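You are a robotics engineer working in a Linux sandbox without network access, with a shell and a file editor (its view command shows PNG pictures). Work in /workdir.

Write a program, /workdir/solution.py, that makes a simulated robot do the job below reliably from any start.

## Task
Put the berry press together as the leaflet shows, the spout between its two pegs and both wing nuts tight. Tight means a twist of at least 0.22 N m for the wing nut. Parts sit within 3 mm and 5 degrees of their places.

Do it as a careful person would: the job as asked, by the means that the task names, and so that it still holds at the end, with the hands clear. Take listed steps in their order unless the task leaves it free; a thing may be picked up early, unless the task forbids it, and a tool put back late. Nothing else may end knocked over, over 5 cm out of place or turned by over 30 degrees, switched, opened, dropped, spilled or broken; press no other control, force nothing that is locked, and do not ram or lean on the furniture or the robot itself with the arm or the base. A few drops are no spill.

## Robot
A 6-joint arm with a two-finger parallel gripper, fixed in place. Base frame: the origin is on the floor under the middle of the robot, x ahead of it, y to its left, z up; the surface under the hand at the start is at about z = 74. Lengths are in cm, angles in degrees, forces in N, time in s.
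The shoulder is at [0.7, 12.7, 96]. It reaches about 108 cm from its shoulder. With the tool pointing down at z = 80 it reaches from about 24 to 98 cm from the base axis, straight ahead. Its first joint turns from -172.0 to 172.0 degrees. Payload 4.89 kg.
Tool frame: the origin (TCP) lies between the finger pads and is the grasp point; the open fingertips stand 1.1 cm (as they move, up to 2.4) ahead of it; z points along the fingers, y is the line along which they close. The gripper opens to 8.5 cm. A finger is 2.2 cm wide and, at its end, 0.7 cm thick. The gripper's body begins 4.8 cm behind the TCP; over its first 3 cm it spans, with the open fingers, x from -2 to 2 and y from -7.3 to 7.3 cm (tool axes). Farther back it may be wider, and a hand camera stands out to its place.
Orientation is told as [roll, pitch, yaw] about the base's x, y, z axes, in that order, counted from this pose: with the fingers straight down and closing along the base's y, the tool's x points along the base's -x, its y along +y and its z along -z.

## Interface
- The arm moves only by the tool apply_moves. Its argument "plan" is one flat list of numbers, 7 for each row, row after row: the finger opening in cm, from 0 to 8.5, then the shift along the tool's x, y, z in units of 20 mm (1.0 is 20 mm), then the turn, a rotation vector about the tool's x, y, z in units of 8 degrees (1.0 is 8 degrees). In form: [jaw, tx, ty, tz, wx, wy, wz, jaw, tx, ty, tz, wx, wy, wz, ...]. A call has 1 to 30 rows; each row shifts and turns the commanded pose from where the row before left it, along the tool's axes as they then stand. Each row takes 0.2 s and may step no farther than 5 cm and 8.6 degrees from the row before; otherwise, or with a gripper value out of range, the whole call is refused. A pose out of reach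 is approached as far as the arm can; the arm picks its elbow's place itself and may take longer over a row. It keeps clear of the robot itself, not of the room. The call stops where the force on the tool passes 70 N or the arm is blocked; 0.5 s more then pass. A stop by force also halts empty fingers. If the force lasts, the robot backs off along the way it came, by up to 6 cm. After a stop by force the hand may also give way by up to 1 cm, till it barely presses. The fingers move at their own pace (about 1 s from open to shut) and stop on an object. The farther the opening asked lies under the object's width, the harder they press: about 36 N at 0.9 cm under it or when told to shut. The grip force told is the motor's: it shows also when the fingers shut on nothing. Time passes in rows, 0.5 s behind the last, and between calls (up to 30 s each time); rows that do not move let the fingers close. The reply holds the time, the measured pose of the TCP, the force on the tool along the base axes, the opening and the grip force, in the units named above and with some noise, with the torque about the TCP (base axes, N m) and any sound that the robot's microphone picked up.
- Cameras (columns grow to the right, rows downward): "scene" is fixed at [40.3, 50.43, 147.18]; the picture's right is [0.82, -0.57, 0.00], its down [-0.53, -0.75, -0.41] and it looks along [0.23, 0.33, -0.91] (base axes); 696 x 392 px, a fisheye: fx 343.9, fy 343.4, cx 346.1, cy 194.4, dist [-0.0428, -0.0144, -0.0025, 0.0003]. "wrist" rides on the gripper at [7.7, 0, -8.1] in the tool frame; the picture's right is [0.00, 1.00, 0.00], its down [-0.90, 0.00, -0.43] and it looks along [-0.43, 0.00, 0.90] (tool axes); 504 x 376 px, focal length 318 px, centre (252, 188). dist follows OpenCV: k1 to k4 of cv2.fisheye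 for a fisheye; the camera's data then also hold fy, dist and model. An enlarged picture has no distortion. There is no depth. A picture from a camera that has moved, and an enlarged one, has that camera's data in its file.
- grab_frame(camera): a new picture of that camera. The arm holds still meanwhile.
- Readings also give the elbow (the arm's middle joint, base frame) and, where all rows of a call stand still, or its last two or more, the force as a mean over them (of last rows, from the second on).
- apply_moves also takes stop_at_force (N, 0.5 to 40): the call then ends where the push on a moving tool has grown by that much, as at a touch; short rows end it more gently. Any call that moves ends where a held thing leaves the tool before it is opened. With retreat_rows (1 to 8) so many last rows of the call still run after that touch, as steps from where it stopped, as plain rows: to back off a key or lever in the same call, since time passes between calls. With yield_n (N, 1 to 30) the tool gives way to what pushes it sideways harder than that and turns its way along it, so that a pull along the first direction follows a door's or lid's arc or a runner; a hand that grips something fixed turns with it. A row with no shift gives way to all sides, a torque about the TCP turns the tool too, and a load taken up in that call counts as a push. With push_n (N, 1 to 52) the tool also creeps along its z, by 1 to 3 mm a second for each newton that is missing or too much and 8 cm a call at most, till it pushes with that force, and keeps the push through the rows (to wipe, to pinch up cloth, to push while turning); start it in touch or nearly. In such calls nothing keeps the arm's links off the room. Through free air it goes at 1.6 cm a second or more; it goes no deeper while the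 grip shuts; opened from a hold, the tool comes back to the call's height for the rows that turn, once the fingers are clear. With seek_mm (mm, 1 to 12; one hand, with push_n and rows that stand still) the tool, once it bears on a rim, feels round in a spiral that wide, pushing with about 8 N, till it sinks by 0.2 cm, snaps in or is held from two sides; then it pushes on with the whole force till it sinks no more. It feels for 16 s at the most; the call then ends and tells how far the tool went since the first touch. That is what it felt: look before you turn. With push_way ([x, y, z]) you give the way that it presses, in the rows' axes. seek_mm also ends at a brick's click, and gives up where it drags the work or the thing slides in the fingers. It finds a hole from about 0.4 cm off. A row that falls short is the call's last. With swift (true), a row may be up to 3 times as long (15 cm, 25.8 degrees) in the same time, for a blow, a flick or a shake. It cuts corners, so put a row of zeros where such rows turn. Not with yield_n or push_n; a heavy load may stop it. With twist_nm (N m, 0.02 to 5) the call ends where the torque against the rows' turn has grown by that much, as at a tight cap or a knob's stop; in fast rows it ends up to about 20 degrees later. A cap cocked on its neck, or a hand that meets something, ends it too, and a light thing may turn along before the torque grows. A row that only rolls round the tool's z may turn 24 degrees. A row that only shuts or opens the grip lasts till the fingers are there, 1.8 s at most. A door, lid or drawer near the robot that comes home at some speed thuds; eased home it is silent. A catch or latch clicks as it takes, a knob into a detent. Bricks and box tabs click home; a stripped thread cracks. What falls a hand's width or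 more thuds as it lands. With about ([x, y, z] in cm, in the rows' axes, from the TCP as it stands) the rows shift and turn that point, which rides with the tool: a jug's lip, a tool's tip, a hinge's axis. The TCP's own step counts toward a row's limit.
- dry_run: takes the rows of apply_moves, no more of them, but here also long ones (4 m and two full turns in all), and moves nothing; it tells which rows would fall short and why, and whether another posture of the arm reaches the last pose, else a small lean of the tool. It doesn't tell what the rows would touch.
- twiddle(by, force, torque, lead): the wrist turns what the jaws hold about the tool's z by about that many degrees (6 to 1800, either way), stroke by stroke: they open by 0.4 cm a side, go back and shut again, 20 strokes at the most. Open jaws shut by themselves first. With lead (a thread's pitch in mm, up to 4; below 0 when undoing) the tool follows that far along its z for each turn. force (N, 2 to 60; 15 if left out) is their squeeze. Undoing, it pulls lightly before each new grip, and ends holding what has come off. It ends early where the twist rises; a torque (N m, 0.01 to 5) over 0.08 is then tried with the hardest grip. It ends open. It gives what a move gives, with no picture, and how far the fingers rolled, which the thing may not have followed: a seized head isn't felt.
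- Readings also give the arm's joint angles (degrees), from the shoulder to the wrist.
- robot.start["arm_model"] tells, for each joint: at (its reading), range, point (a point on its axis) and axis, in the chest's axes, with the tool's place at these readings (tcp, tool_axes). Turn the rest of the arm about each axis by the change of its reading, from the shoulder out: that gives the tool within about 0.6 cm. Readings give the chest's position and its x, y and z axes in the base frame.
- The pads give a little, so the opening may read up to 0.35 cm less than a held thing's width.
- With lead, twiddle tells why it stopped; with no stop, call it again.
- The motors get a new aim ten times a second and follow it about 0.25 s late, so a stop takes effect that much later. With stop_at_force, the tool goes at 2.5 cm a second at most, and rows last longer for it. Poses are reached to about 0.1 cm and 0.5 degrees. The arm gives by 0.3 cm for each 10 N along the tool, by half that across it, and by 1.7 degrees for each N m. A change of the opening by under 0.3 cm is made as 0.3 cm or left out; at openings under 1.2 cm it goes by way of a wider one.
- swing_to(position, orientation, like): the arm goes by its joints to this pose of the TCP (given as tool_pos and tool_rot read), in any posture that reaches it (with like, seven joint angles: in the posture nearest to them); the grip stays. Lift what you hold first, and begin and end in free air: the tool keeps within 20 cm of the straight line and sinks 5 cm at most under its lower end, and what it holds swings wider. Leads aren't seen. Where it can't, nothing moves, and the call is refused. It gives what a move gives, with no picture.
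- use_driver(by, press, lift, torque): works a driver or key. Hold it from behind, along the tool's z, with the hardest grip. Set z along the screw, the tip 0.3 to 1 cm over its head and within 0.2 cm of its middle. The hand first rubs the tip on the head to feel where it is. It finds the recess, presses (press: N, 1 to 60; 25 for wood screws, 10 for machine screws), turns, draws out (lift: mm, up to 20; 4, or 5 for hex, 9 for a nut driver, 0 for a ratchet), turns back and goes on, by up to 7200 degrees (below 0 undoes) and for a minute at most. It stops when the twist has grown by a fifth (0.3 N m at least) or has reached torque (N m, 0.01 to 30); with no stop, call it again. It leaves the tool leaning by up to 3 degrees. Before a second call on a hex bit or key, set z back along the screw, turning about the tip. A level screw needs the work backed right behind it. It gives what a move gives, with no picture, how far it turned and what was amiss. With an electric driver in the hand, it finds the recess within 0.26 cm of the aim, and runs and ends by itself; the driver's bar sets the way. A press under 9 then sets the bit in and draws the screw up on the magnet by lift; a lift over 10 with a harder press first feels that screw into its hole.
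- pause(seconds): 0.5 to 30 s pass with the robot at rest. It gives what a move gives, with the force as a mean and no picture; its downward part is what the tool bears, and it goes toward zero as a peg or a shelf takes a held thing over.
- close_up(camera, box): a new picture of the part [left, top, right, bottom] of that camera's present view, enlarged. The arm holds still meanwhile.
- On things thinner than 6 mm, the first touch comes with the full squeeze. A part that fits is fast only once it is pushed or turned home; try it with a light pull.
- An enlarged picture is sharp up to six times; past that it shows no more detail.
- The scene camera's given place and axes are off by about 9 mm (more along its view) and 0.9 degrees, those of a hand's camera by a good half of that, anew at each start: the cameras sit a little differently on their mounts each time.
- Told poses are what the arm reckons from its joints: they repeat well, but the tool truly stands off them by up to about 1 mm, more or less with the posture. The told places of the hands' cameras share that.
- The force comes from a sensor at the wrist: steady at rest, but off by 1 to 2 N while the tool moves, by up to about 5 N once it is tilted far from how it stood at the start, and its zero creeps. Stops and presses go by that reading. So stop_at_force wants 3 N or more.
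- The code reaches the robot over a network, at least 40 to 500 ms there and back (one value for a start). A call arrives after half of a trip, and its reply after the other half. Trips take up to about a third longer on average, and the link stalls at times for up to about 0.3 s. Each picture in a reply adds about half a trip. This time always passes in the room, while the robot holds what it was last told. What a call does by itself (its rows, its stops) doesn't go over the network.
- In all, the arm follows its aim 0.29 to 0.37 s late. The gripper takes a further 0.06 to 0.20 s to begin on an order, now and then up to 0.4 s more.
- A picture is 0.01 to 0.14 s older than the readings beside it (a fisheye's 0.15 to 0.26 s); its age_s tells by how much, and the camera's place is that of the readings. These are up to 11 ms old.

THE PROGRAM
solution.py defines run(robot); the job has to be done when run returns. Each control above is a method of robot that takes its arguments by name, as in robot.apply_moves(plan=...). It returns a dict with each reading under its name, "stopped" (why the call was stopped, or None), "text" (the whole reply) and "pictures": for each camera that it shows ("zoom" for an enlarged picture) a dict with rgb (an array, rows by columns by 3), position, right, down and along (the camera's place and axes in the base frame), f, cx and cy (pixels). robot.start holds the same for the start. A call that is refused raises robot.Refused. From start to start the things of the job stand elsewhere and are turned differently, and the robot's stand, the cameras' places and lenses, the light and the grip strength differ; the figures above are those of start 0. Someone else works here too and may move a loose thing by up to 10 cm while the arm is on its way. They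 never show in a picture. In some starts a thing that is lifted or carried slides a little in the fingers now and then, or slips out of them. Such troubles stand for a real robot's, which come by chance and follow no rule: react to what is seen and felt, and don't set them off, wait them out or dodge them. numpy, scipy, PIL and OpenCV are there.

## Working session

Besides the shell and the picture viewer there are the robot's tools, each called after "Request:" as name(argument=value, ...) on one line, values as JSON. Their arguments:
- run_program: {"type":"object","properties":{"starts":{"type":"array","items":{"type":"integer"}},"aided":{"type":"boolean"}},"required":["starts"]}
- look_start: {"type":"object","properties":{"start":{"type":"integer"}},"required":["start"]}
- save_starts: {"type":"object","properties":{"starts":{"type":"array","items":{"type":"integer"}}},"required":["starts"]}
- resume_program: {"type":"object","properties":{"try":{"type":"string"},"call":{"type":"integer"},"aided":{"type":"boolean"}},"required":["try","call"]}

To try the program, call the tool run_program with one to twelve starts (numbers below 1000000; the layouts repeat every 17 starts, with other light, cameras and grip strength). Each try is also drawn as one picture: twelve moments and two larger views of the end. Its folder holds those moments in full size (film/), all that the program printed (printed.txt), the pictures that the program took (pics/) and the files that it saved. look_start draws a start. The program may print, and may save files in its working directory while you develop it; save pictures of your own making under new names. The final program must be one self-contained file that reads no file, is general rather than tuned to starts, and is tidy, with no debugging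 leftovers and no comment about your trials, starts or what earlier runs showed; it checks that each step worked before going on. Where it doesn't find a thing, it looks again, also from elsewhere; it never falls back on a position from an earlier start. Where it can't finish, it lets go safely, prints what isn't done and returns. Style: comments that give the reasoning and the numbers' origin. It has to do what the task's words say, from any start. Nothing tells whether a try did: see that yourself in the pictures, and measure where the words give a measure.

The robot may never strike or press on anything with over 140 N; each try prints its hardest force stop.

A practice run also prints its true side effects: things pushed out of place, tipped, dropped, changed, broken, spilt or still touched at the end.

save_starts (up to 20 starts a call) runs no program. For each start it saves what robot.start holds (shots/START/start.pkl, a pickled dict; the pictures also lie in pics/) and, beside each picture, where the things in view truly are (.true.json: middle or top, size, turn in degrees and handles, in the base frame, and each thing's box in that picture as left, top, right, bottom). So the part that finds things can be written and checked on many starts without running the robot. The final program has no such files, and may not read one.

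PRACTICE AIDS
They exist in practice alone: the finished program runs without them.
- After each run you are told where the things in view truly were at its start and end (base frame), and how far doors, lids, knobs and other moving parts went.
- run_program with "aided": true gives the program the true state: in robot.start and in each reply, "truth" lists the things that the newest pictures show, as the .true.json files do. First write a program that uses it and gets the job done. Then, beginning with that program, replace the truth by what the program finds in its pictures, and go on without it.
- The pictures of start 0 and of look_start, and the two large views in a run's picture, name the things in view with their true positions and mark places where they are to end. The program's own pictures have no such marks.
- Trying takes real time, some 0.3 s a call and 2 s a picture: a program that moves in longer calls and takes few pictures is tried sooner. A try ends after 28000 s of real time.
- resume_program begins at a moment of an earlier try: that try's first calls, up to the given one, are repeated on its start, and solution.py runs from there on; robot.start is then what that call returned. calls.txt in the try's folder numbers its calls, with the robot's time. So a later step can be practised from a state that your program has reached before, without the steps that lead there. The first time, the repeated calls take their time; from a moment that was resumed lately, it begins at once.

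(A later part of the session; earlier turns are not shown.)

```bash
cd /workdir && cat src/3_arm.py
```

```text
# ---------------------------------------------------------------------------------------------
# The arm
# ---------------------------------------------------------------------------------------------

CAMERA_AT = np.array([7.7, 0.0, -8.1])        # in the tool frame, from the robot's description
CAMERA_WAY = unit(np.array([-0.43, 0.0, 0.90]))
ROLL_LIMIT = 171.0                            # the last joint ends at 175 degrees
TRAVEL_MARGIN = 1.5                           # room kept round everything on the way


def fingertip(opening):
    """How far the fingertips stand ahead of the TCP; found by touching the table."""
    return np.interp(opening, [0, 2.6, 5, 7, 8.5], [2.46, 2.42, 2.14, 1.66, 1.13])


def hand_balls(opening):
    """Fingers, links, body and camera as rows of x, y, z and radius in the tool frame."""
    half, tip = opening / 2, fingertip(opening)
    side = [(x, half + 0.35, tip - 0.35, 0.35) for x in (-0.8, 0, 0.8)]
    side += [(x, half + 0.7, tip - back, 0.7) for x in (-0.5, 0.5) for back in (1.2, 2.3, 3.4)]
    side += [(0, half + 1.3, tip - 5.0, 1.5), (0, 2.9 + 0.5 * half, -4.6, 1.9),
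             (0, 4.3 + 0.25 * half, -7.0, 2.1)]
    middle = [(0, 0, -7, 2.4), (0, 0, -10.5, 4.3), (0, 0, -14, 4.3), (0, 0, -17.5, 4.5),
              (-4, 0, -12, 2.5), (5.5, 0, -12, 2.2), (8.3, 0, -9.4, 2.4)]
    return np.array(side + [(x, -y, z, r) for x, y, z, r in side] + middle)


def finger_solids(opening):
    """What the fingers hide from the camera, a little enlarged."""
    half, tip = opening / 2, fingertip(opening)
    shape = Shape()
    for s in (1, -1):
        shape.solid(rectangle(1.3, 0.9, 0, s * (half + 0.75)), tip - 4, tip + 0.2)
        shape.solid(rectangle(2.1, 4.0, 0, s * (half + 3.85)), -7.5, tip - 3.3)
    return shape


class Linkage:
    """Closed-form inverse kinematics of the six joints, with lengths from robot.start."""

    def __init__(self, start):
        model = start['arm_model']
        points = np.array(model['point']) + start['chest position']
        across = np.array(model['axis'][1])
        self.root = points[0]
        self.upper_side, self.fore_side, self.wrist_side = (points[[1, 3, 5]] - self.root) @ across
        self.upper = norm(np.cross(points[3] - points[1], across))
        self.fore = norm(np.cross(points[4] - points[3], across))
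        self.wrist = abs((points[6] - points[5]) @ model['axis'][5])
        self.hand = (model['tcp'] - np.array(model['point'][5])) @ model['axis'][6]

    def heading(self, pose):
        """The first joint's angle for a pose of the tool."""
        out = place(pose) - self.hand * pose[:3, 2] - self.root
        return bearing(out) - np.degrees(np.arcsin(min(1, self.wrist_side / norm(out[:2]))))

    def solve(self, pose):
        """The last joint's angle, the spare reach and balls round the links; None out of reach."""
        wrist = place(pose) - self.hand * pose[:3, 2]
        ahead = along(self.heading(pose))
        left = np.cross(UP, ahead)
        spoke = unit(np.cross(pose[:3, 2], left))
        roll = np.degrees(np.arctan2(pose[:3, 1] @ spoke, -pose[:3, 0] @ spoke))
        end = wrist - self.wrist * spoke - self.root
        x, z = end @ ahead, end[2]
        span = np.hypot(x, z)
        spare = self.upper + self.fore - span
        if spare < 0.5 or x < 10:
            return None
        rise = np.arctan2(z, x) + np.arccos((self.upper ** 2 + span ** 2 - self.fore ** 2)
                                            / (2 * self.upper * span))
        if rise > np.radians(112):            # leaning back further, the elbow meets the body
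            return None
        elbow = self.root + self.upper * (np.cos(rise) * ahead + np.sin(rise) * UP)
        fore_end = self.root + x * ahead + z * UP
        links = [(self.root + self.upper_side * left, elbow + self.upper_side * left, 8),
                 (elbow + self.fore_side * left, fore_end + self.fore_side * left, 10),
                 (fore_end, fore_end + self.wrist_side * left, 3),
                 (fore_end + self.wrist_side * left, wrist, 3)]
        centres = np.vstack([np.linspace(a, b, count) for a, b, count in links])
        return roll, spare, np.c_[centres, np.full(len(centres), 6.8)]    # the links' thickness


class Arm:
    """Moves the tool. Rows are steps from the commanded pose, so that pose is tracked here."""

    def __init__(self, robot, things):
        self.robot, self.things = robot, things
        self.linkage = Linkage(robot.start)
        self.reading = robot.start
        self.aim = self.pose
        self.jaw = 8.5
        self.held, self.hold, self.width = None, None, 0.0    # hold: its pose in the tool frame

    @property
    def pose(self):
        roll, pitch, yaw = self.reading['tool_rot']
        return flat(*self.reading['tool_pos'], yaw) @ turn(EY * pitch) @ turn(EX * roll) @ DOWN

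    @property
    def gap(self):
        return self.reading['finger_gap']

    @property
    def roll(self):
        return self.reading['joint angles'][-1]

    def note(self, reading):
        """Takes in a reply, and notices when the held thing has gone."""
        self.reading = reading
        if self.held is None:
            return
        if self.gap < self.width - 0.45 or 'left the tool' in (reading['stopped'] or ''):
            name, self.held, self.aim = self.held.name, None, self.pose
            raise Setback(f'the {name} slipped out of the fingers')
        self.held.pose = self.pose @ self.hold

    # ----- plain moves

    def line(self, start, goal, step, angle, ease=False):
        """Poses along a straight line, turning the way that the last joint allows."""
        def split(pose):
            axis = np.cross(-UP, pose[:3, 2])
            lean = unit(axis) * np.degrees(np.arctan2(norm(axis), -pose[2, 2]))
            middle = self.linkage.heading(pose)
            yaw = middle + wrap(yaw_of(turn(-lean) @ pose @ DOWN) - middle)
            return np.r_[place(pose), lean, yaw]

        a, b = split(start), split(goal)
        size = max(norm(b[:3] - a[:3]) / step, norm(b[3:] - a[3:]) / angle, 1e-3)
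        count = int(np.ceil(1.6 * size + 1 if ease else size))
        shares = np.arange(1, count + 1) / count
        if ease:                              # the arm lags its aim: stop at corners, not cut them
            shares = (1 - np.cos(np.pi * shares)) / 2
        return [shift(c[:3]) @ turn(c[3:6]) @ turn(UP * c[6]) @ DOWN
                for c in a + np.outer(shares, b - a)]

    def rows(self, path):
        steps = [inv(a) @ b for a, b in zip([self.aim] + path, path)]
        return [float(v) for s in steps for v in (self.jaw, *place(s) / 2, *rotvec(s) / 8)]

    def follow(self, path, **stops):
        """Runs a path; tells whether one of the stops that were asked for ended it."""
        for first in range(0, len(path), 30):
            part = path[first:first + 30]
            reading = self.robot.apply_moves(plan=self.rows(part), **stops)
            self.aim = part[-1]
            self.note(reading)
            if reading['stopped'] or 'out of reach' in reading['text']:
                self.aim = self.pose
                if stops and 'asked' in (reading['stopped'] or ''):
                    return True
                raise Setback(f"the arm stopped short ({reading['stopped'] or 'out of reach'})")
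        return False

    def move(self, goal, step=4.4):
        self.follow(self.line(self.aim, goal, step, 7.8, ease=True))

    def rise(self, height, step=2.0):
        self.move(shift(UP * height) @ self.aim, step)

    def settle(self, goal, within=0.05):
        """Moves to the goal and takes out what the joints' friction leaves of the way."""
        if not np.allclose(goal, self.aim):
            self.move(goal, 2.0)
        for _ in range(3):
            miss = place(goal) - place(self.pose)
            twist = rotvec(goal @ inv(self.pose))
            if norm(miss) < within and norm(twist) < 5 * within:
                break
            self.follow([at(place(self.aim) + miss, turn(twist) @ self.aim)])
            self.aim = goal

    def touch(self, goal, force, step=0.3):
        """Goes slowly towards the goal; tells whether it met something on the way."""
        return self.follow(self.line(self.aim, goal, step, 2.0), stop_at_force=force)

    def twist(self, angle, pitch, step, **stops):
        """Rolls about the tool's axis, clockwise from above, and follows a thread down."""
        shares = np.linspace(0, angle, int(np.ceil(abs(angle) / step)) + 1)[1:]
        return self.follow([self.aim @ flat(0, 0, pitch * a / 360, a) for a in shares], **stops)

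    def rest(self):
        """A reading whose forces are means, taken after they have settled."""
        self.note(self.robot.pause(seconds=1.5))
        return self.reading

    def grip(self, opening):
        self.jaw = opening
        self.follow([self.aim])

    def let_go(self, opening):
        self.held = None
        self.grip(opening)

    # ----- moves that keep clear of the things

    def obstacles(self, skip=(), floor=TABLE):
        table = np.array([[0, 0, 1, -floor]])
        return Solids([table] + [solid for thing in self.things for solid in thing.planes()
                                 if thing is not self.held and thing not in skip])

    def room(self, pose, obstacles, opening, cargo=None):
        """The least distance of arm, hand and cargo from the obstacles; -inf out of reach."""
        solved = self.linkage.solve(pose)
        if solved is None or abs(solved[0]) > ROLL_LIMIT:
            return -np.inf
        hand = hand_balls(opening)
        if cargo is not None:
            hand = np.vstack([hand, cargo])
        balls = np.vstack([solved[2], np.c_[moved(pose, hand[:, :3]), hand[:, 3]]])
        if (balls[:, 2] - balls[:, 3]).min() < TABLE - 0.1:
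            return -np.inf
        return (obstacles.distance(balls[:, :3]) - balls[:, 3]).min()

    def ease(self, pose):
        """0 to 1: how far a pose is from the end of the reach (6 cm) and of the roll (25 deg)."""
        roll, spare, _ = self.linkage.solve(pose)
        return min(1, spare / 6, (ROLL_LIMIT - abs(roll)) / 25)

    def cargo(self):
        if self.held is None:
            return None
        points = moved(self.hold, self.held.shape.edges[::2, :3])
        return np.c_[points, np.full(len(points), 0.1)]

    def routes(self, goal):
        """Lists of corners from here to the goal, shortest first: straight, or up and over."""
        def above(pose, height, back):
            inward = -unit(place(pose) * [1, 1, 0])
            return at(np.r_[place(pose)[:2], max(height, pose[2, 3])] + inward * back, pose)

        found = [[goal]]
        heights = np.arange(min(self.aim[2, 3], goal[2, 3]), TABLE + 48, 3.0)
        for height, back1, back2 in product(heights, (0, 7, 16, -7), (0, 7, 16, -7)):
            up, down = above(self.aim, height, back1), above(goal, height, back2)
            if self.linkage.solve(up) is None or self.linkage.solve(down) is None:
                continue
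            found.append([up, down, goal])
            if back1 == back2 or 0 in (back1, back2):
                halfway = self.line(up, down, 1e3, 1e3, ease=True)[0]
                for radius in (46, 60):       # round the front of the press, or clear of the body
                    way = along((bearing(place(up)) + bearing(place(down))) / 2) * radius
                    found.append([up, at(way + UP * halfway[2, 3], halfway), down, goal])

        def length(corners):
            points = np.array([place(pose) for pose in [self.aim] + corners])
            return norm(np.diff(points, axis=0)).sum() + 3 * len(corners)
        return sorted(found, key=length)

    def travel(self, goal, step=4.4):
        """Goes to the goal by the shortest of the routes that is clear of all known things."""
        obstacles, cargo = self.obstacles(), self.cargo()
        opening = max(self.gap, self.jaw)
        near_start = min(TRAVEL_MARGIN, self.room(self.aim, obstacles, opening, cargo) - 0.15)
        near_goal = min(TRAVEL_MARGIN, self.room(goal, obstacles, opening, cargo) - 0.15)
        if not np.isfinite(near_goal):
            raise NoWay('a pose is out of reach')
        known = {}

        def clear(a, b):
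            key = (a.tobytes(), b.tobytes())
            if key not in known:
                margin = min(near_start if a is self.aim else TRAVEL_MARGIN,
                             near_goal if b is goal else TRAVEL_MARGIN)
                poses = self.line(a, b, 1.5, 6.0)
                known[key] = all(self.room(pose, obstacles, opening, cargo) >= margin
                                 for pose in poses[::5] + poses)
            return known[key]

        for corners in self.routes(goal):
            legs = [(a, b) for a, b in zip([self.aim] + corners, corners)
                    if not np.allclose(a, b, atol=1e-3)]
            if not all(clear(a, b) for a, b in legs):
                continue
            path = [pose for a, b in legs for pose in self.line(a, b, step, 7.8, ease=True)]
            sparse = path[::-(len(path) // 30 + 1)][::-1]
            if not path or 'fall short' not in self.robot.dry_run(plan=self.rows(sparse))['text']:
                self.follow(path)
                return
        raise NoWay('there is no clear way for the arm')


def viewing_pose(target, distance, yaw, lean=0.0):
    """The tool pose that has the target in the middle of the part of the picture that the
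    fingers leave free, which lies 12 degrees over the camera's axis."""
    pose = tool_pose(0, 0, 0, yaw, lean)
    way = moved(pose @ turn(EY * 12), CAMERA_WAY)
    return at(target - way * distance - moved(pose, CAMERA_AT), pose)
```

```bash
cd /workdir && cat src/4_eye.py
```

```text
# ---------------------------------------------------------------------------------------------
# Seeing
# ---------------------------------------------------------------------------------------------

def ramp(values, low, high):
    return np.clip((values - low) / (high - low), 0, 1)


def lookup(image, pixels, outside=0.0):
    pixels = pixels.astype(np.float32)
    return cv2.remap(image, pixels[..., 0], pixels[..., 1], cv2.INTER_LINEAR,
                     borderValue=outside)


class View:
    """A picture of the wrist camera, with the told poses of camera and tool."""

    def __init__(self, picture, tool, opening):
        self.image = picture['rgb'].astype(np.float32)
        self.size = np.array(self.image.shape[1::-1])
        self.focal, self.centre = picture['f'], np.array([picture['cx'], picture['cy']]) - 0.5
        u, _, vt = np.linalg.svd(np.c_[picture['right'], picture['down'], picture['along']])
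        self.told = shift(picture['position'])
        self.told[:3, :3] = u @ vt
        self.tool = tool
        self.fingers = Thing('fingers', finger_solids(opening), tool)
        self.colours = None

    def project(self, points, mount):
        local = moved(inv(self.told @ mount), points)
        return local[..., :2] / np.maximum(local[..., 2:], 0.1) * self.focal + self.centre

    def colour(self, name):
        """How much each pixel looks like a material, judged against the grey of the table.

        In the logs of red/green and green/blue, the paint lies near (-0.4, 0.3), the wood near
        (0.35, 0.35), brass near (0.4, 1.0), the pan's rim near (-0.1, -0.5), and the red wall,
        which must count as none of them, near (0.7, 0.15).
        """
        if self.colours is None:
            logs = np.log(cv2.GaussianBlur(self.image, (0, 0), 0.7) + 8)
            a, b, light = logs[..., 0] - logs[..., 1], logs[..., 1] - logs[..., 2], logs[..., 1]
            grey = (np.abs(a) < 0.2) & (np.abs(b) < 0.2) & (light > 4)
            if grey.mean() > 0.2:
                a, b = a - np.median(a[grey]), b - np.median(b[grey])
            self.colours = {
                'green': ramp(b - a, 0.25, 0.5) * ramp(-a, 0.08, 0.2),
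                'wood': (ramp(a + b, 0.25, 0.45) * ramp(b - 0.35 * a, 0, 0.08)
                         * ramp(a, 0.05, 0.15) * ramp(b, 0.9, 0.7)),
                'brass': ramp(b, 0.45, 0.8),
                'blue': ramp(-b, 0.1, 0.35),
                'white': ramp(light, 4.6, 5.55) * ramp(np.hypot(a, b), 0.3, 0.1)}
        return self.colours[name]

    def open_part(self, mount):
        """1 where the fingers are not in the picture."""
        mask = np.ones(self.image.shape[:2], np.float32)
        for corners in self.fingers.shape.corners:
            pixels = self.project(moved(self.tool, corners), mount).astype(np.int32)
            cv2.fillConvexPoly(mask, cv2.convexHull(pixels), 0)
        return mask


class Eye:
    def __init__(self, arm):
        self.arm, self.things = arm, arm.things
        self.mount = np.eye(4)                # from the camera's told pose to its true one
        self.random = np.random.default_rng(0)
        self.wide = None

    def snap(self):
        self.wide = self.view_of(self.arm.robot.grab_frame(camera='wrist'), 'wrist')
        return self.wide

    def zoom(self, points, margin=1.0):
        """A picture of the points, enlarged as far as they allow."""
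        wide = self.wide                      # any earlier picture tells how the camera sits
        points = moved(wide.tool @ inv(self.arm.pose), points)
        pixels = wide.project(points, self.mount)
        pad = margin * wide.focal / np.median(norm(points - place(wide.told)))
        low, high = (np.clip(p, 0, wide.size) for p in (pixels.min(0) - pad, pixels.max(0) + pad))
        share = max(((high - low) / wide.size).max(), 1 / 6)     # sharp up to six times
        if share > 0.85:
            return self.snap()
        corner = np.clip((low + high - share * wide.size) / 2, 0, (1 - share) * wide.size)
        box = [int(v) for v in (*corner, *(corner + share * wide.size))]
        return self.view_of(self.arm.robot.close_up(camera='wrist', box=box), 'zoom')

    def view_of(self, reply, name):
        return View(reply['pictures'][name], self.arm.pose, self.arm.gap)

    # ----- rough places, by colour

    def search(self, views, pattern, middle, reach, count=1):
        """The best places for a pattern on the table within reach of the middle.

        Each layer of the pattern is compared with a level cut through the room at its height,
        as the views show it on average. So what lies higher or lower than the part, such as
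        a table's legs, is smeared and scores badly. Gives pairs of a score up to 1 and a pose.
        """
        size = max(np.abs(points).max() for _, _, points, _ in pattern.layers)
        cell = max(0.35, size / 32)
        half, ticks = int(size * 1.42 / cell) + 1, np.arange(-reach - size, reach + size, cell)
        x, y = np.meshgrid(middle[0] + ticks, middle[1] + ticks)
        masks, cuts = [view.open_part(self.mount) for view in views], {}
        for colour, height in {layer[:2] for layer in pattern.layers}:
            grid, total, seen = np.dstack([x, y, 0 * x + TABLE + height]), 0, 0
            for view, mask in zip(views, masks):
                pixels = view.project(grid, self.mount)
                total = total + lookup(view.colour(colour) * mask, pixels)
                seen = seen + lookup(mask, pixels)
            cuts[colour, height] = (total + 0.03) / (seen + 0.1)    # unseen counts as 0.3
        scores = []
        for yaw in pattern.yaws:
            kernels = {key: np.zeros((2 * half + 1,) * 2, np.float32) for key in cuts}
            for colour, height, points, weight in pattern.layers:
                cells = np.round(points @ turn(UP * yaw)[:2, :2].T / cell).astype(int) + half
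                np.add.at(kernels[colour, height], tuple(cells.T[::-1]), weight / len(points))
            scores.append(sum(cv2.filter2D(cuts[key], -1, kernels[key]) for key in cuts))
        best, yaws = np.max(scores, 0), np.argmax(scores, 0)
        best[(np.hypot(x - middle[0], y - middle[1]) > reach) | (np.hypot(x, y) > 125)] = -1
        found = []
        for _ in range(count):
            k = np.unravel_index(best.argmax(), best.shape)
            found.append((best[k], flat(x[k], y[k], TABLE, pattern.yaws[yaws[k]])))
            best[np.hypot(x - x[k], y - y[k]) < size] = -1
        return found

    # ----- exact poses, by edges

    def edge_marks(self, view, thing, others, reach):
        """Looks across each edge point of the thing that is in sight, for steps in the picture.

        Gives the points, the directions looked along, and for each point the distances (cm)
        and the clearness (0 to 1) of the four best steps, and how exact such a distance is.
        """
        eye, edges = place(view.told @ self.mount), thing.shape.edges
        sharp = moved(thing.pose, edges[:, :3])
        way, face1, face2 = (edges[:, k:k + 3] @ thing.pose[:3, :3].T for k in (3, 6, 9))
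        sight, faces = unit(eye - sharp), face1 + face2
        across = unit(np.cross(way, sight))
        across[(across * faces).sum(1) < 0] *= -1
        points = sharp + edges[:, 12:13] * (across - faces)
        front1, front2, rod = (face1 * sight).sum(1), (face2 * sight).sum(1), norm(faces) < 0.1
        shown = rod | (front1 * front2 < 0) | ((edges[:, 13] > 0) & (front1 > 0) & (front2 > 0))
        pixels = view.project(points, self.mount)
        shown &= ((pixels > 5) & (pixels < view.size - 6)).all(1)
        shown &= np.abs((way * sight).sum(1)) < 0.98
        shown &= ~Solids(thing.planes()).hide(np.where(rod[:, None], points, sharp), eye, 0.03)
        shown &= ~Solids(others + view.fingers.planes()).hide(points + 0.3 * sight, eye, -0.05)
        points, across, way, pixels = points[shown], across[shown], way[shown], pixels[shown]
        if len(points) == 0:
            return points, across, np.zeros((0, 4)), np.zeros((0, 4)), np.zeros((0, 1))

        tangent = unit(view.project(points + 0.01 * way, self.mount) - pixels)
        normal = tangent[:, ::-1] * [-1, 1]
        scale = ((view.project(points + 0.01 * across, self.mount) - pixels) * normal).sum(1) * 100
        steps = np.arange(-(n := int(2 * reach * np.median(np.abs(scale))) + 8), n + 1) / 2
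        lines = pixels[:, None] + steps[:, None] * normal[:, None]
        profile = np.mean([lookup(view.image, lines + k * tangent[:, None], (np.nan,) * 3)
                           for k in (-2, -1, 0, 1, 2)], 0)
        slope = np.nan_to_num(norm(gaussian_filter1d(profile, 1.6, axis=1, order=1)))
        peaks = np.where(slope >= maximum_filter1d(slope, 5, axis=1), slope, 0)
        peaks[:, [0, 1, -2, -1]] = 0
        rows, best = np.arange(len(points))[:, None], np.argsort(-peaks, 1)[:, :4]
        best = np.clip(best, 1, len(steps) - 2)
        left, top, right = (slope[rows, best + k] for k in (-1, 0, 1))
        offsets = steps[best] + 0.25 * (left - right) / np.minimum(left - 2 * top + right, -1e-6)
        contrast = peaks[rows, best] / (np.nan_to_num(profile.mean(2))[rows, best] + 40)
        scale = scale[:, None]
        return (points, across, offsets / scale, ramp(contrast, 0.008, 0.04),
                np.hypot(0.03, 0.45 / scale))

    def fit(self, views, group, spread, frame=None, mount_spread=(0,) * 6):
        """Moves a group of things as one till their edges lie on those in the views.

        spread tells how far off the pose may be, in shifts along and turns about the axes of
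        frame (level ones at the first thing's foot if left out); with mount_spread the camera's
        mount is fitted too. Gives the share of the edges in sight that were found.
        """
        frame = shift(place(group[0].pose)) if frame is None else frame
        spread = np.r_[spread, mount_spread] * np.tile(np.repeat([1, np.pi / 180], 3), 2)
        others = [[solid for other in self.things if other is not thing for solid in other.planes()]
                  for thing in group]
        lever = np.percentile(norm(group[0].points() - place(frame)), 80)
        reach = max(spread[:3]) + lever * max(spread[3:6]) + max(spread[6:9]) + 40 * max(spread[9:])
        total = np.zeros(12)                  # in units of the spread
        for stage, window in enumerate((reach, min(reach, 0.25), 0.12)):
            found = []
            for view, (thing, hiding) in product(views, zip(group, others)):
                points, across, *marks = self.edge_marks(view, thing, hiding, window)
                camera = view.told @ self.mount
                slopes = [sign * v @ axes[:3, :3] for sign, axes in ((1, frame), (-1, camera))
                          for v in (across, np.cross(points - place(axes), across))]
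                found.append([np.hstack(slopes) * spread, *marks])
            found = [np.vstack(column) for column in zip(*found)]
            if len(found[0]) < 12:
                return 0.0
            change, agree = self.best_change(*found, total, window, stage == 0)
            total += change
            change = change * spread
            step = frame @ shift(change[:3]) @ turn(np.degrees(change[3:6])) @ inv(frame)
            carry(group, step @ group[0].pose)
            self.mount = self.mount @ shift(change[6:9]) @ turn(np.degrees(change[9:]))
        return agree.mean()

    def best_fit(self, views, group, starts, spread, frame=None):
        """Fits from several poses of the first thing, and the best result once more, closely."""
        results = []
        for start in starts:
            carry(group, start)
            results.append((self.fit(views, group, spread, frame), group[0].pose))
        carry(group, max(results, key=lambda result: result[0])[1])
        return self.fit(views, group, np.array(spread) / 3, frame)

    def best_change(self, slopes, offsets, clear, exact, total, window, widely):
        """The change that puts most points on a clear step: the best of many guesses, each
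        improved by least squares with ever less patience for points that lie off."""
        def match(changes, width):
            misses = offsets - (changes @ slopes.T)[..., None]
            return misses, clear * np.exp(-0.5 * (misses / width) ** 2)

        guesses = np.zeros((1, 12))
        if widely:
            tried = self.random.uniform(-1, 1, (2000, 12))
            scores = np.concatenate([match(part, np.hypot(window / 8, exact))[1].max(2).sum(1)
                                     for part in np.split(tried, 20)])
            guesses = np.vstack([guesses, tried[np.argsort(-scores)[:11]]])
        for slack in window / 4 * 0.65 ** np.arange(10):
            width = np.hypot(slack, exact)
            misses, weights = match(guesses, width)
            nearest = weights.argmax(2)[..., None]
            misses, weights = (np.take_along_axis(v, nearest, 2)[..., 0] for v in (misses, weights))
            weighted = slopes.T * weights[:, None] / (3 * width.T) ** 2   # neighbours err alike
            pull = weighted @ misses[..., None] - 4 * (total + guesses)[..., None]
            guesses = guesses + np.linalg.solve(weighted @ slopes + 4 * np.eye(12), pull)[..., 0]
        agree = match(guesses, 1.5 * exact)[1].max(2)
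        best = agree.sum(1).argmax()
        return guesses[best], agree[best]


class Pattern:
    """Where a part shows its colour (positive weights) and where not, at some heights.

    The search tries the yaws. Colour leaves some doubt, so the edges are then fitted from
    each of the variants, which are poses of the part in the pattern's frame.
    """

    def __init__(self, yaws, variants, *layers):
        self.yaws, self.variants = list(yaws), variants
        self.layers = [(colour, height, np.array(points), weight)
                       for colour, height, points, weight in layers]


def turns(period=360, step=360):
    return [turn(UP * yaw) for yaw in range(0, period, step)]


def ring(*radii):
    return [along(a)[:2] * r for r in radii for a in np.arange(0, 360, 20 / max(r, 1))]


def patch(half_x, half_y, x=0.0, y=0.0):
    return list(product(x + np.linspace(-half_x, half_x, int(4 * half_x) + 2),
                        y + np.linspace(-half_y, half_y, int(4 * half_y) + 2)))


def border(half_x, half_y):
    return [p for p in patch(half_x, half_y) if abs(p[0]) > half_x - 0.6 or abs(p[1]) > half_y - 0.6]


PATTERNS = {
    BASE: [Pattern(range(0, 180, 4), turns(), ('green', 1.6, patch(12.2, 9.2), 0.5),
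                   ('green', 1.6, border(12.2, 9.2), 0.5), ('green', 1.6, border(14, 11), -1))],
    PAN: [Pattern([0], turns(360, 15), ('blue', 2.85, ring(8.03), 1),
                  ('blue', 2.85, ring(6.8, 9.2), -1))],
    HOOP: [Pattern([0], turns(45, 9), ('green', 1.5, ring(5.8, 6.3), 1),
                   ('green', 1.5, ring(2, 4), -0.5), ('green', 1.5, ring(8), -0.5))],
    RAM: [Pattern([0], turns(), ('wood', 1.0, ring(2, 3.5, 4.5), 0.6),
                  ('wood', 1.0, ring(6, 6.5), -1), ('wood', 6.0, ring(0.5, 1.2), 0.2),
                  ('wood', 11.0, ring(0.5, 1.2), 0.2))],
    BEAM: [Pattern(range(0, 180, 3), [shift(EX * x) for x in (-2.4, -1.2, 0, 1.2, 2.4)],
                   ('wood', 1.1, patch(12.2, 1.6), 1), ('wood', 1.1, border(13.8, 3.2), -1))],
    NUT: [Pattern(range(0, 180, 12), turns(180, 20), ('brass', 0.8, ring(0.8), 0.6),
                  ('brass', 1.6, patch(0.4, 0, 1.7) + patch(0.4, 0, -1.7), 0.4),
                  ('brass', 0.8, ring(3.5), -1))],
    HOLDER: [Pattern(range(0, 180, 4), turns(), ('wood', 0.8, patch(9.2, 5.7), 0.5),
                     ('wood', 0.8, border(9.2, 5.7), 0.5), ('wood', 0.8, border(10.8, 7.3), -1))],
    STAVE: [],
    LEAFLET: [Pattern(range(0, 360, 4), turns(),    # a white card with three dark drawings
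                      ('white', 4.6, [p for x in (-18, 0, 18) for p in patch(2.5, 0.5, x, 2.3)], 0.6),
                      ('white', 4.6, patch(2.5, 0.5, -10, 2.3) + patch(3, 0.5, 10, 2.3), -0.6),
                      ('white', 4.6, patch(0.6, 0.5, -23, 2.3) + patch(0.6, 0.5, 23, 2.3), -0.2),
                      ('white', 19, patch(0.6, 0.3, -19.8, 9.6) + patch(0.6, 0.3, 19.8, 9.6), 0.4),
                      ('white', 19, [(-15.3, 9.6), (-23, 9.6), (23, 9.6)], -0.3))],
}
```

```bash
cd /workdir && cat src/5_scene.py
```

```text
# ---------------------------------------------------------------------------------------------
# Finding the things
# ---------------------------------------------------------------------------------------------

LIKELY = 0.35                                 # colour score; a part gives 0.5 to 0.9
SURE = 0.68                                   # share of edges found; a right fit gives about 0.9
MOVED_BY = 13.0                               # someone may move a thing by 10 cm


class Scene:
    """What is where, and the ways of looking that keep it known."""

    def __init__(self, arm):
        self.arm, self.things, self.eye = arm, arm.things, Eye(arm)
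        self.base = self.holder = None
        self.press, self.stock = [], []       # the base and what is on it; staves in the holder

    def all_of(self, shape):
        return [thing for thing in self.things if thing.shape is shape]

    def survey(self, offset=0):
        """Pictures of all the table in reach, from two arcs over everything that stands there."""
        arm, views = self.arm, []
        if self.things:
            arm.travel(tool_pose(*(along(self.bearing) * 48)[:2], TABLE + 44, self.bearing))
        else:
            arm.move(at(place(arm.aim) * [1, 1, 0] + UP * (TABLE + 41), arm.aim))
        arm.grip(8.5)
        bearings = np.arange(-75, 76, 30) * (-1 if self.bearing > 0 else 1) + offset
        for radius, height, lean, arc in ((48, 44, 0, bearings), (66, 42, 18, bearings[::-1])):
            for angle in arc:
                try:
                    arm.travel(tool_pose(*(along(angle) * radius)[:2], TABLE + height, angle, lean))
                except NoWay:
                    continue                  # the neighbouring pictures overlap this one
                views.append(self.eye.snap())
        return views

    @property
    def bearing(self):
        return bearing(place(self.arm.aim))

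    def discover(self):
        """Finds every part roughly, learns how the camera sits, and then finds them better."""
        wanted = [('base', BASE, 1), ('pan', PAN, 1), ('stave holder', HOLDER, 1),
                  ('hoop', HOOP, 1), ('ram', RAM, 1), ('beam', BEAM, 1), ('wing nut', NUT, 2),
                  ('leaflet', LEAFLET, 1)]
        views = []
        for offset in (0, 15):
            views += self.survey(offset)
            found = [(score, Thing(name, shape, pose)) for name, shape, count in wanted
                     for score, pose in self.eye.search(views, PATTERNS[shape][0], [35, 0], 95, count)]
            missing = [thing.name for score, thing in found if score < LIKELY]
            if not missing:
                break
        if 'base' in missing or 'stave holder' in missing:
            raise Setback('not found: ' + ', '.join(missing))
        self.things += [thing for _, thing in found]
        self.base, self.holder = self.all_of(BASE) + self.all_of(HOLDER)
        self.press = [self.base]
        self.stock = [Thing('stave', STAVE, self.holder.pose @ slot) for slot in HOLDER_SLOTS]
        self.things += self.stock
        self.calibrate()
        for _, thing in found[1:]:
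            near = sorted(views, key=lambda view: norm(place(view.tool) - place(thing.pose)))[:5]
            self.fit_on_table(near, thing, thing.pose, PATTERNS[thing.shape][0], 1.5)

    def calibrate(self):
        """Seen from all round, the base tells its own pose and that of the camera on its mount."""
        base, eye, views = self.base, self.eye, []
        for distance, side, lean in ((42, 0, 20), (38, -60, -10), (42, -130, 15), (34, 0, -10),
                                     (38, 60, 15), (42, 130, -10)):
            self.face([base], distance, side, lean)
            views.append(eye.zoom(base.points(), 2.0))
        eye.fit(views, [base], (1.2, 1.2, 0, 0, 0, 3), mount_spread=(0.8, 0.8, 1, 0.8, 0.8, 0.8))
        if eye.fit(views, [base], (0.2, 0.2, 0, 0, 0, 0.5), mount_spread=(0.3,) * 6) < 0.5:
            raise Setback('the base does not look as it should')

        def paint_at_pegs(pose):              # the pegs are bare metal, and not placed evenly
            pegs = moved(pose, [[(x, y, PLATE_TOP + z) for x, y in PEGS] for z in (0.4, 0.8, 1.2)])
            return sum(lookup(view.colour('green'), view.project(pegs, eye.mount), 0.5).sum()
                       for view in views)
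        base.pose = min((base.pose @ half for half in turns(360, 180)), key=paint_at_pegs)

    def face(self, group, distance=38, side=0, lean=5):
        """Brings the camera to where it sees the things best, near the asked side and lean."""
        points = np.vstack([thing.points() for thing in group])
        middle = (points.min(0) + points.max(0)) / 2
        obstacles, hiding = self.arm.obstacles(), self.arm.obstacles(skip=group)
        options = []
        for farther, aside, tipped in product((0, 6), (0, 30, -30, 60, -60), (0, 12, -12, 24, 36)):
            pose = viewing_pose(middle, distance + farther, bearing(middle) + side + aside,
                                lean + tipped)
            if self.arm.room(pose, obstacles, 8.5, self.arm.cargo()) > 2:
                hidden = hiding.hide(points[::4] + 0.3 * UP, moved(pose, CAMERA_AT), 0).mean()
                options.append((3 * hidden + farther / 10 + abs(aside) / 60 + abs(tipped) / 40, pose))
        for _, pose in sorted(options, key=lambda option: option[0])[:5]:
            try:
                self.arm.travel(pose)
            except NoWay:
                continue
            if self.arm.held is None and self.arm.jaw < 8.5:
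                self.arm.grip(8.5)
            return
        raise Setback(f'the camera finds no place to see the {group[0].name} from')

    def group_of(self, thing):
        if thing is self.holder:
            return [thing] + self.stock
        return self.press if thing is self.base else [thing]

    def fit_on_table(self, views, thing, pose, pattern, reach=0.8):
        yaw = np.degrees(1.2 * reach / np.percentile(norm(thing.shape.edges[:, :2]), 80))
        return self.eye.best_fit(views, self.group_of(thing), [pose @ v for v in pattern.variants],
                                 (reach, reach, 0, 0, 0, min(yaw, 14)))

    def candidates(self, views, thing, middle, reach):
        """Places where the colours hint at the thing, best first, but not those of its twins."""
        twins = [other for other in self.all_of(thing.shape) if other is not thing]
        found = [(score, pose, pattern) for pattern in PATTERNS[thing.shape]
                 for score, pose in self.eye.search(views, pattern, middle, reach, 2)
                 if score > LIKELY and all(norm((twin.middle() - place(pose))[:2]) > 2 for twin in twins)]
        return sorted(found, key=lambda candidate: -candidate[0])[:3]

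    def locate(self, thing):
        """Finds a thing on the table exactly: where it was, from several sides, then anywhere."""
        group = self.group_of(thing)
        carry(group, shift(UP * (TABLE - thing.points()[:, 2].min())) @ thing.pose if len(group) == 1 and thing is not self.base else thing.pose)
        last = thing.pose
        for side in (0, 60, -60, None, 0, 60):
            if side is None:
                for _, pose, pattern in self.candidates(self.survey(15), thing, [35, 0], 95)[:1]:
                    carry(group, pose @ pattern.variants[0])
                    last = thing.pose
                continue
            self.face(group, 38, side)
            for _, pose, pattern in self.candidates([self.eye.snap()], thing, thing.middle(), MOVED_BY):
                if thing is self.base:        # it looks the same turned round, but wasn't turned
                    pose = min((pose @ half for half in turns(360, 180)),
                               key=lambda option: norm(rotvec(option @ inv(last))))
                carry(group, pose @ pattern.variants[0])
                if norm((thing.pose - last)[:2, 3]) > 5:
                    self.face(group, 38, side)
                outline = []
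                for variant in pattern.variants:
                    carry(group, pose @ variant)
                    outline += [member.points() for member in group]
                if self.fit_on_table([self.eye.zoom(np.vstack(outline))], thing, pose, pattern) > SURE:
                    return
            carry(group, last)
        raise Setback(f'the {thing.name} is not to be found')

    def track(self, views):
        """Fits the press anew: it may have been pushed, and each posture errs in its own way."""
        before, steady = self.base.pose, self.press[:2]       # base and pan
        support = self.eye.best_fit(views, steady, [before], (0.45, 0.45, 0.15, 0, 0, 1.5))
        after = self.base.pose
        carry(steady, before)
        if support > 0.55:
            carry(self.press, after)
        return support > 0.55

    def fit_held(self, views):
        """Fits the held part. Flat pads let it slide along them and swivel between them."""
        arm, thing = self.arm, self.arm.held
        support = self.eye.best_fit(views, [thing], [thing.pose], (0.8, 0.15, 0.8, 2, 7, 1.5), arm.pose)
        if support > 0.55:
            arm.hold = inv(arm.pose) @ thing.pose
        thing.pose = arm.pose @ arm.hold
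        return support > 0.55

    def inspect(self, parts, sides=(-50, 50), distance=34):
        """Fits parts that are on the press, freely. Gives those that aren't where believed."""
        views = []
        for side in sides:
            self.face(parts, distance, side, 15)
            views.append(self.eye.zoom(np.vstack([part.points() for part in parts]), 3.0))
        if not self.track(views):
            self.locate(self.base)
            raise Setback('the press has moved')
        return [part for part in parts if self.eye.best_fit(
            views, [part], [part.pose], (0.6, 0.6, 0.5, 4, 4, 3), shift(part.middle())) < 0.55]
```

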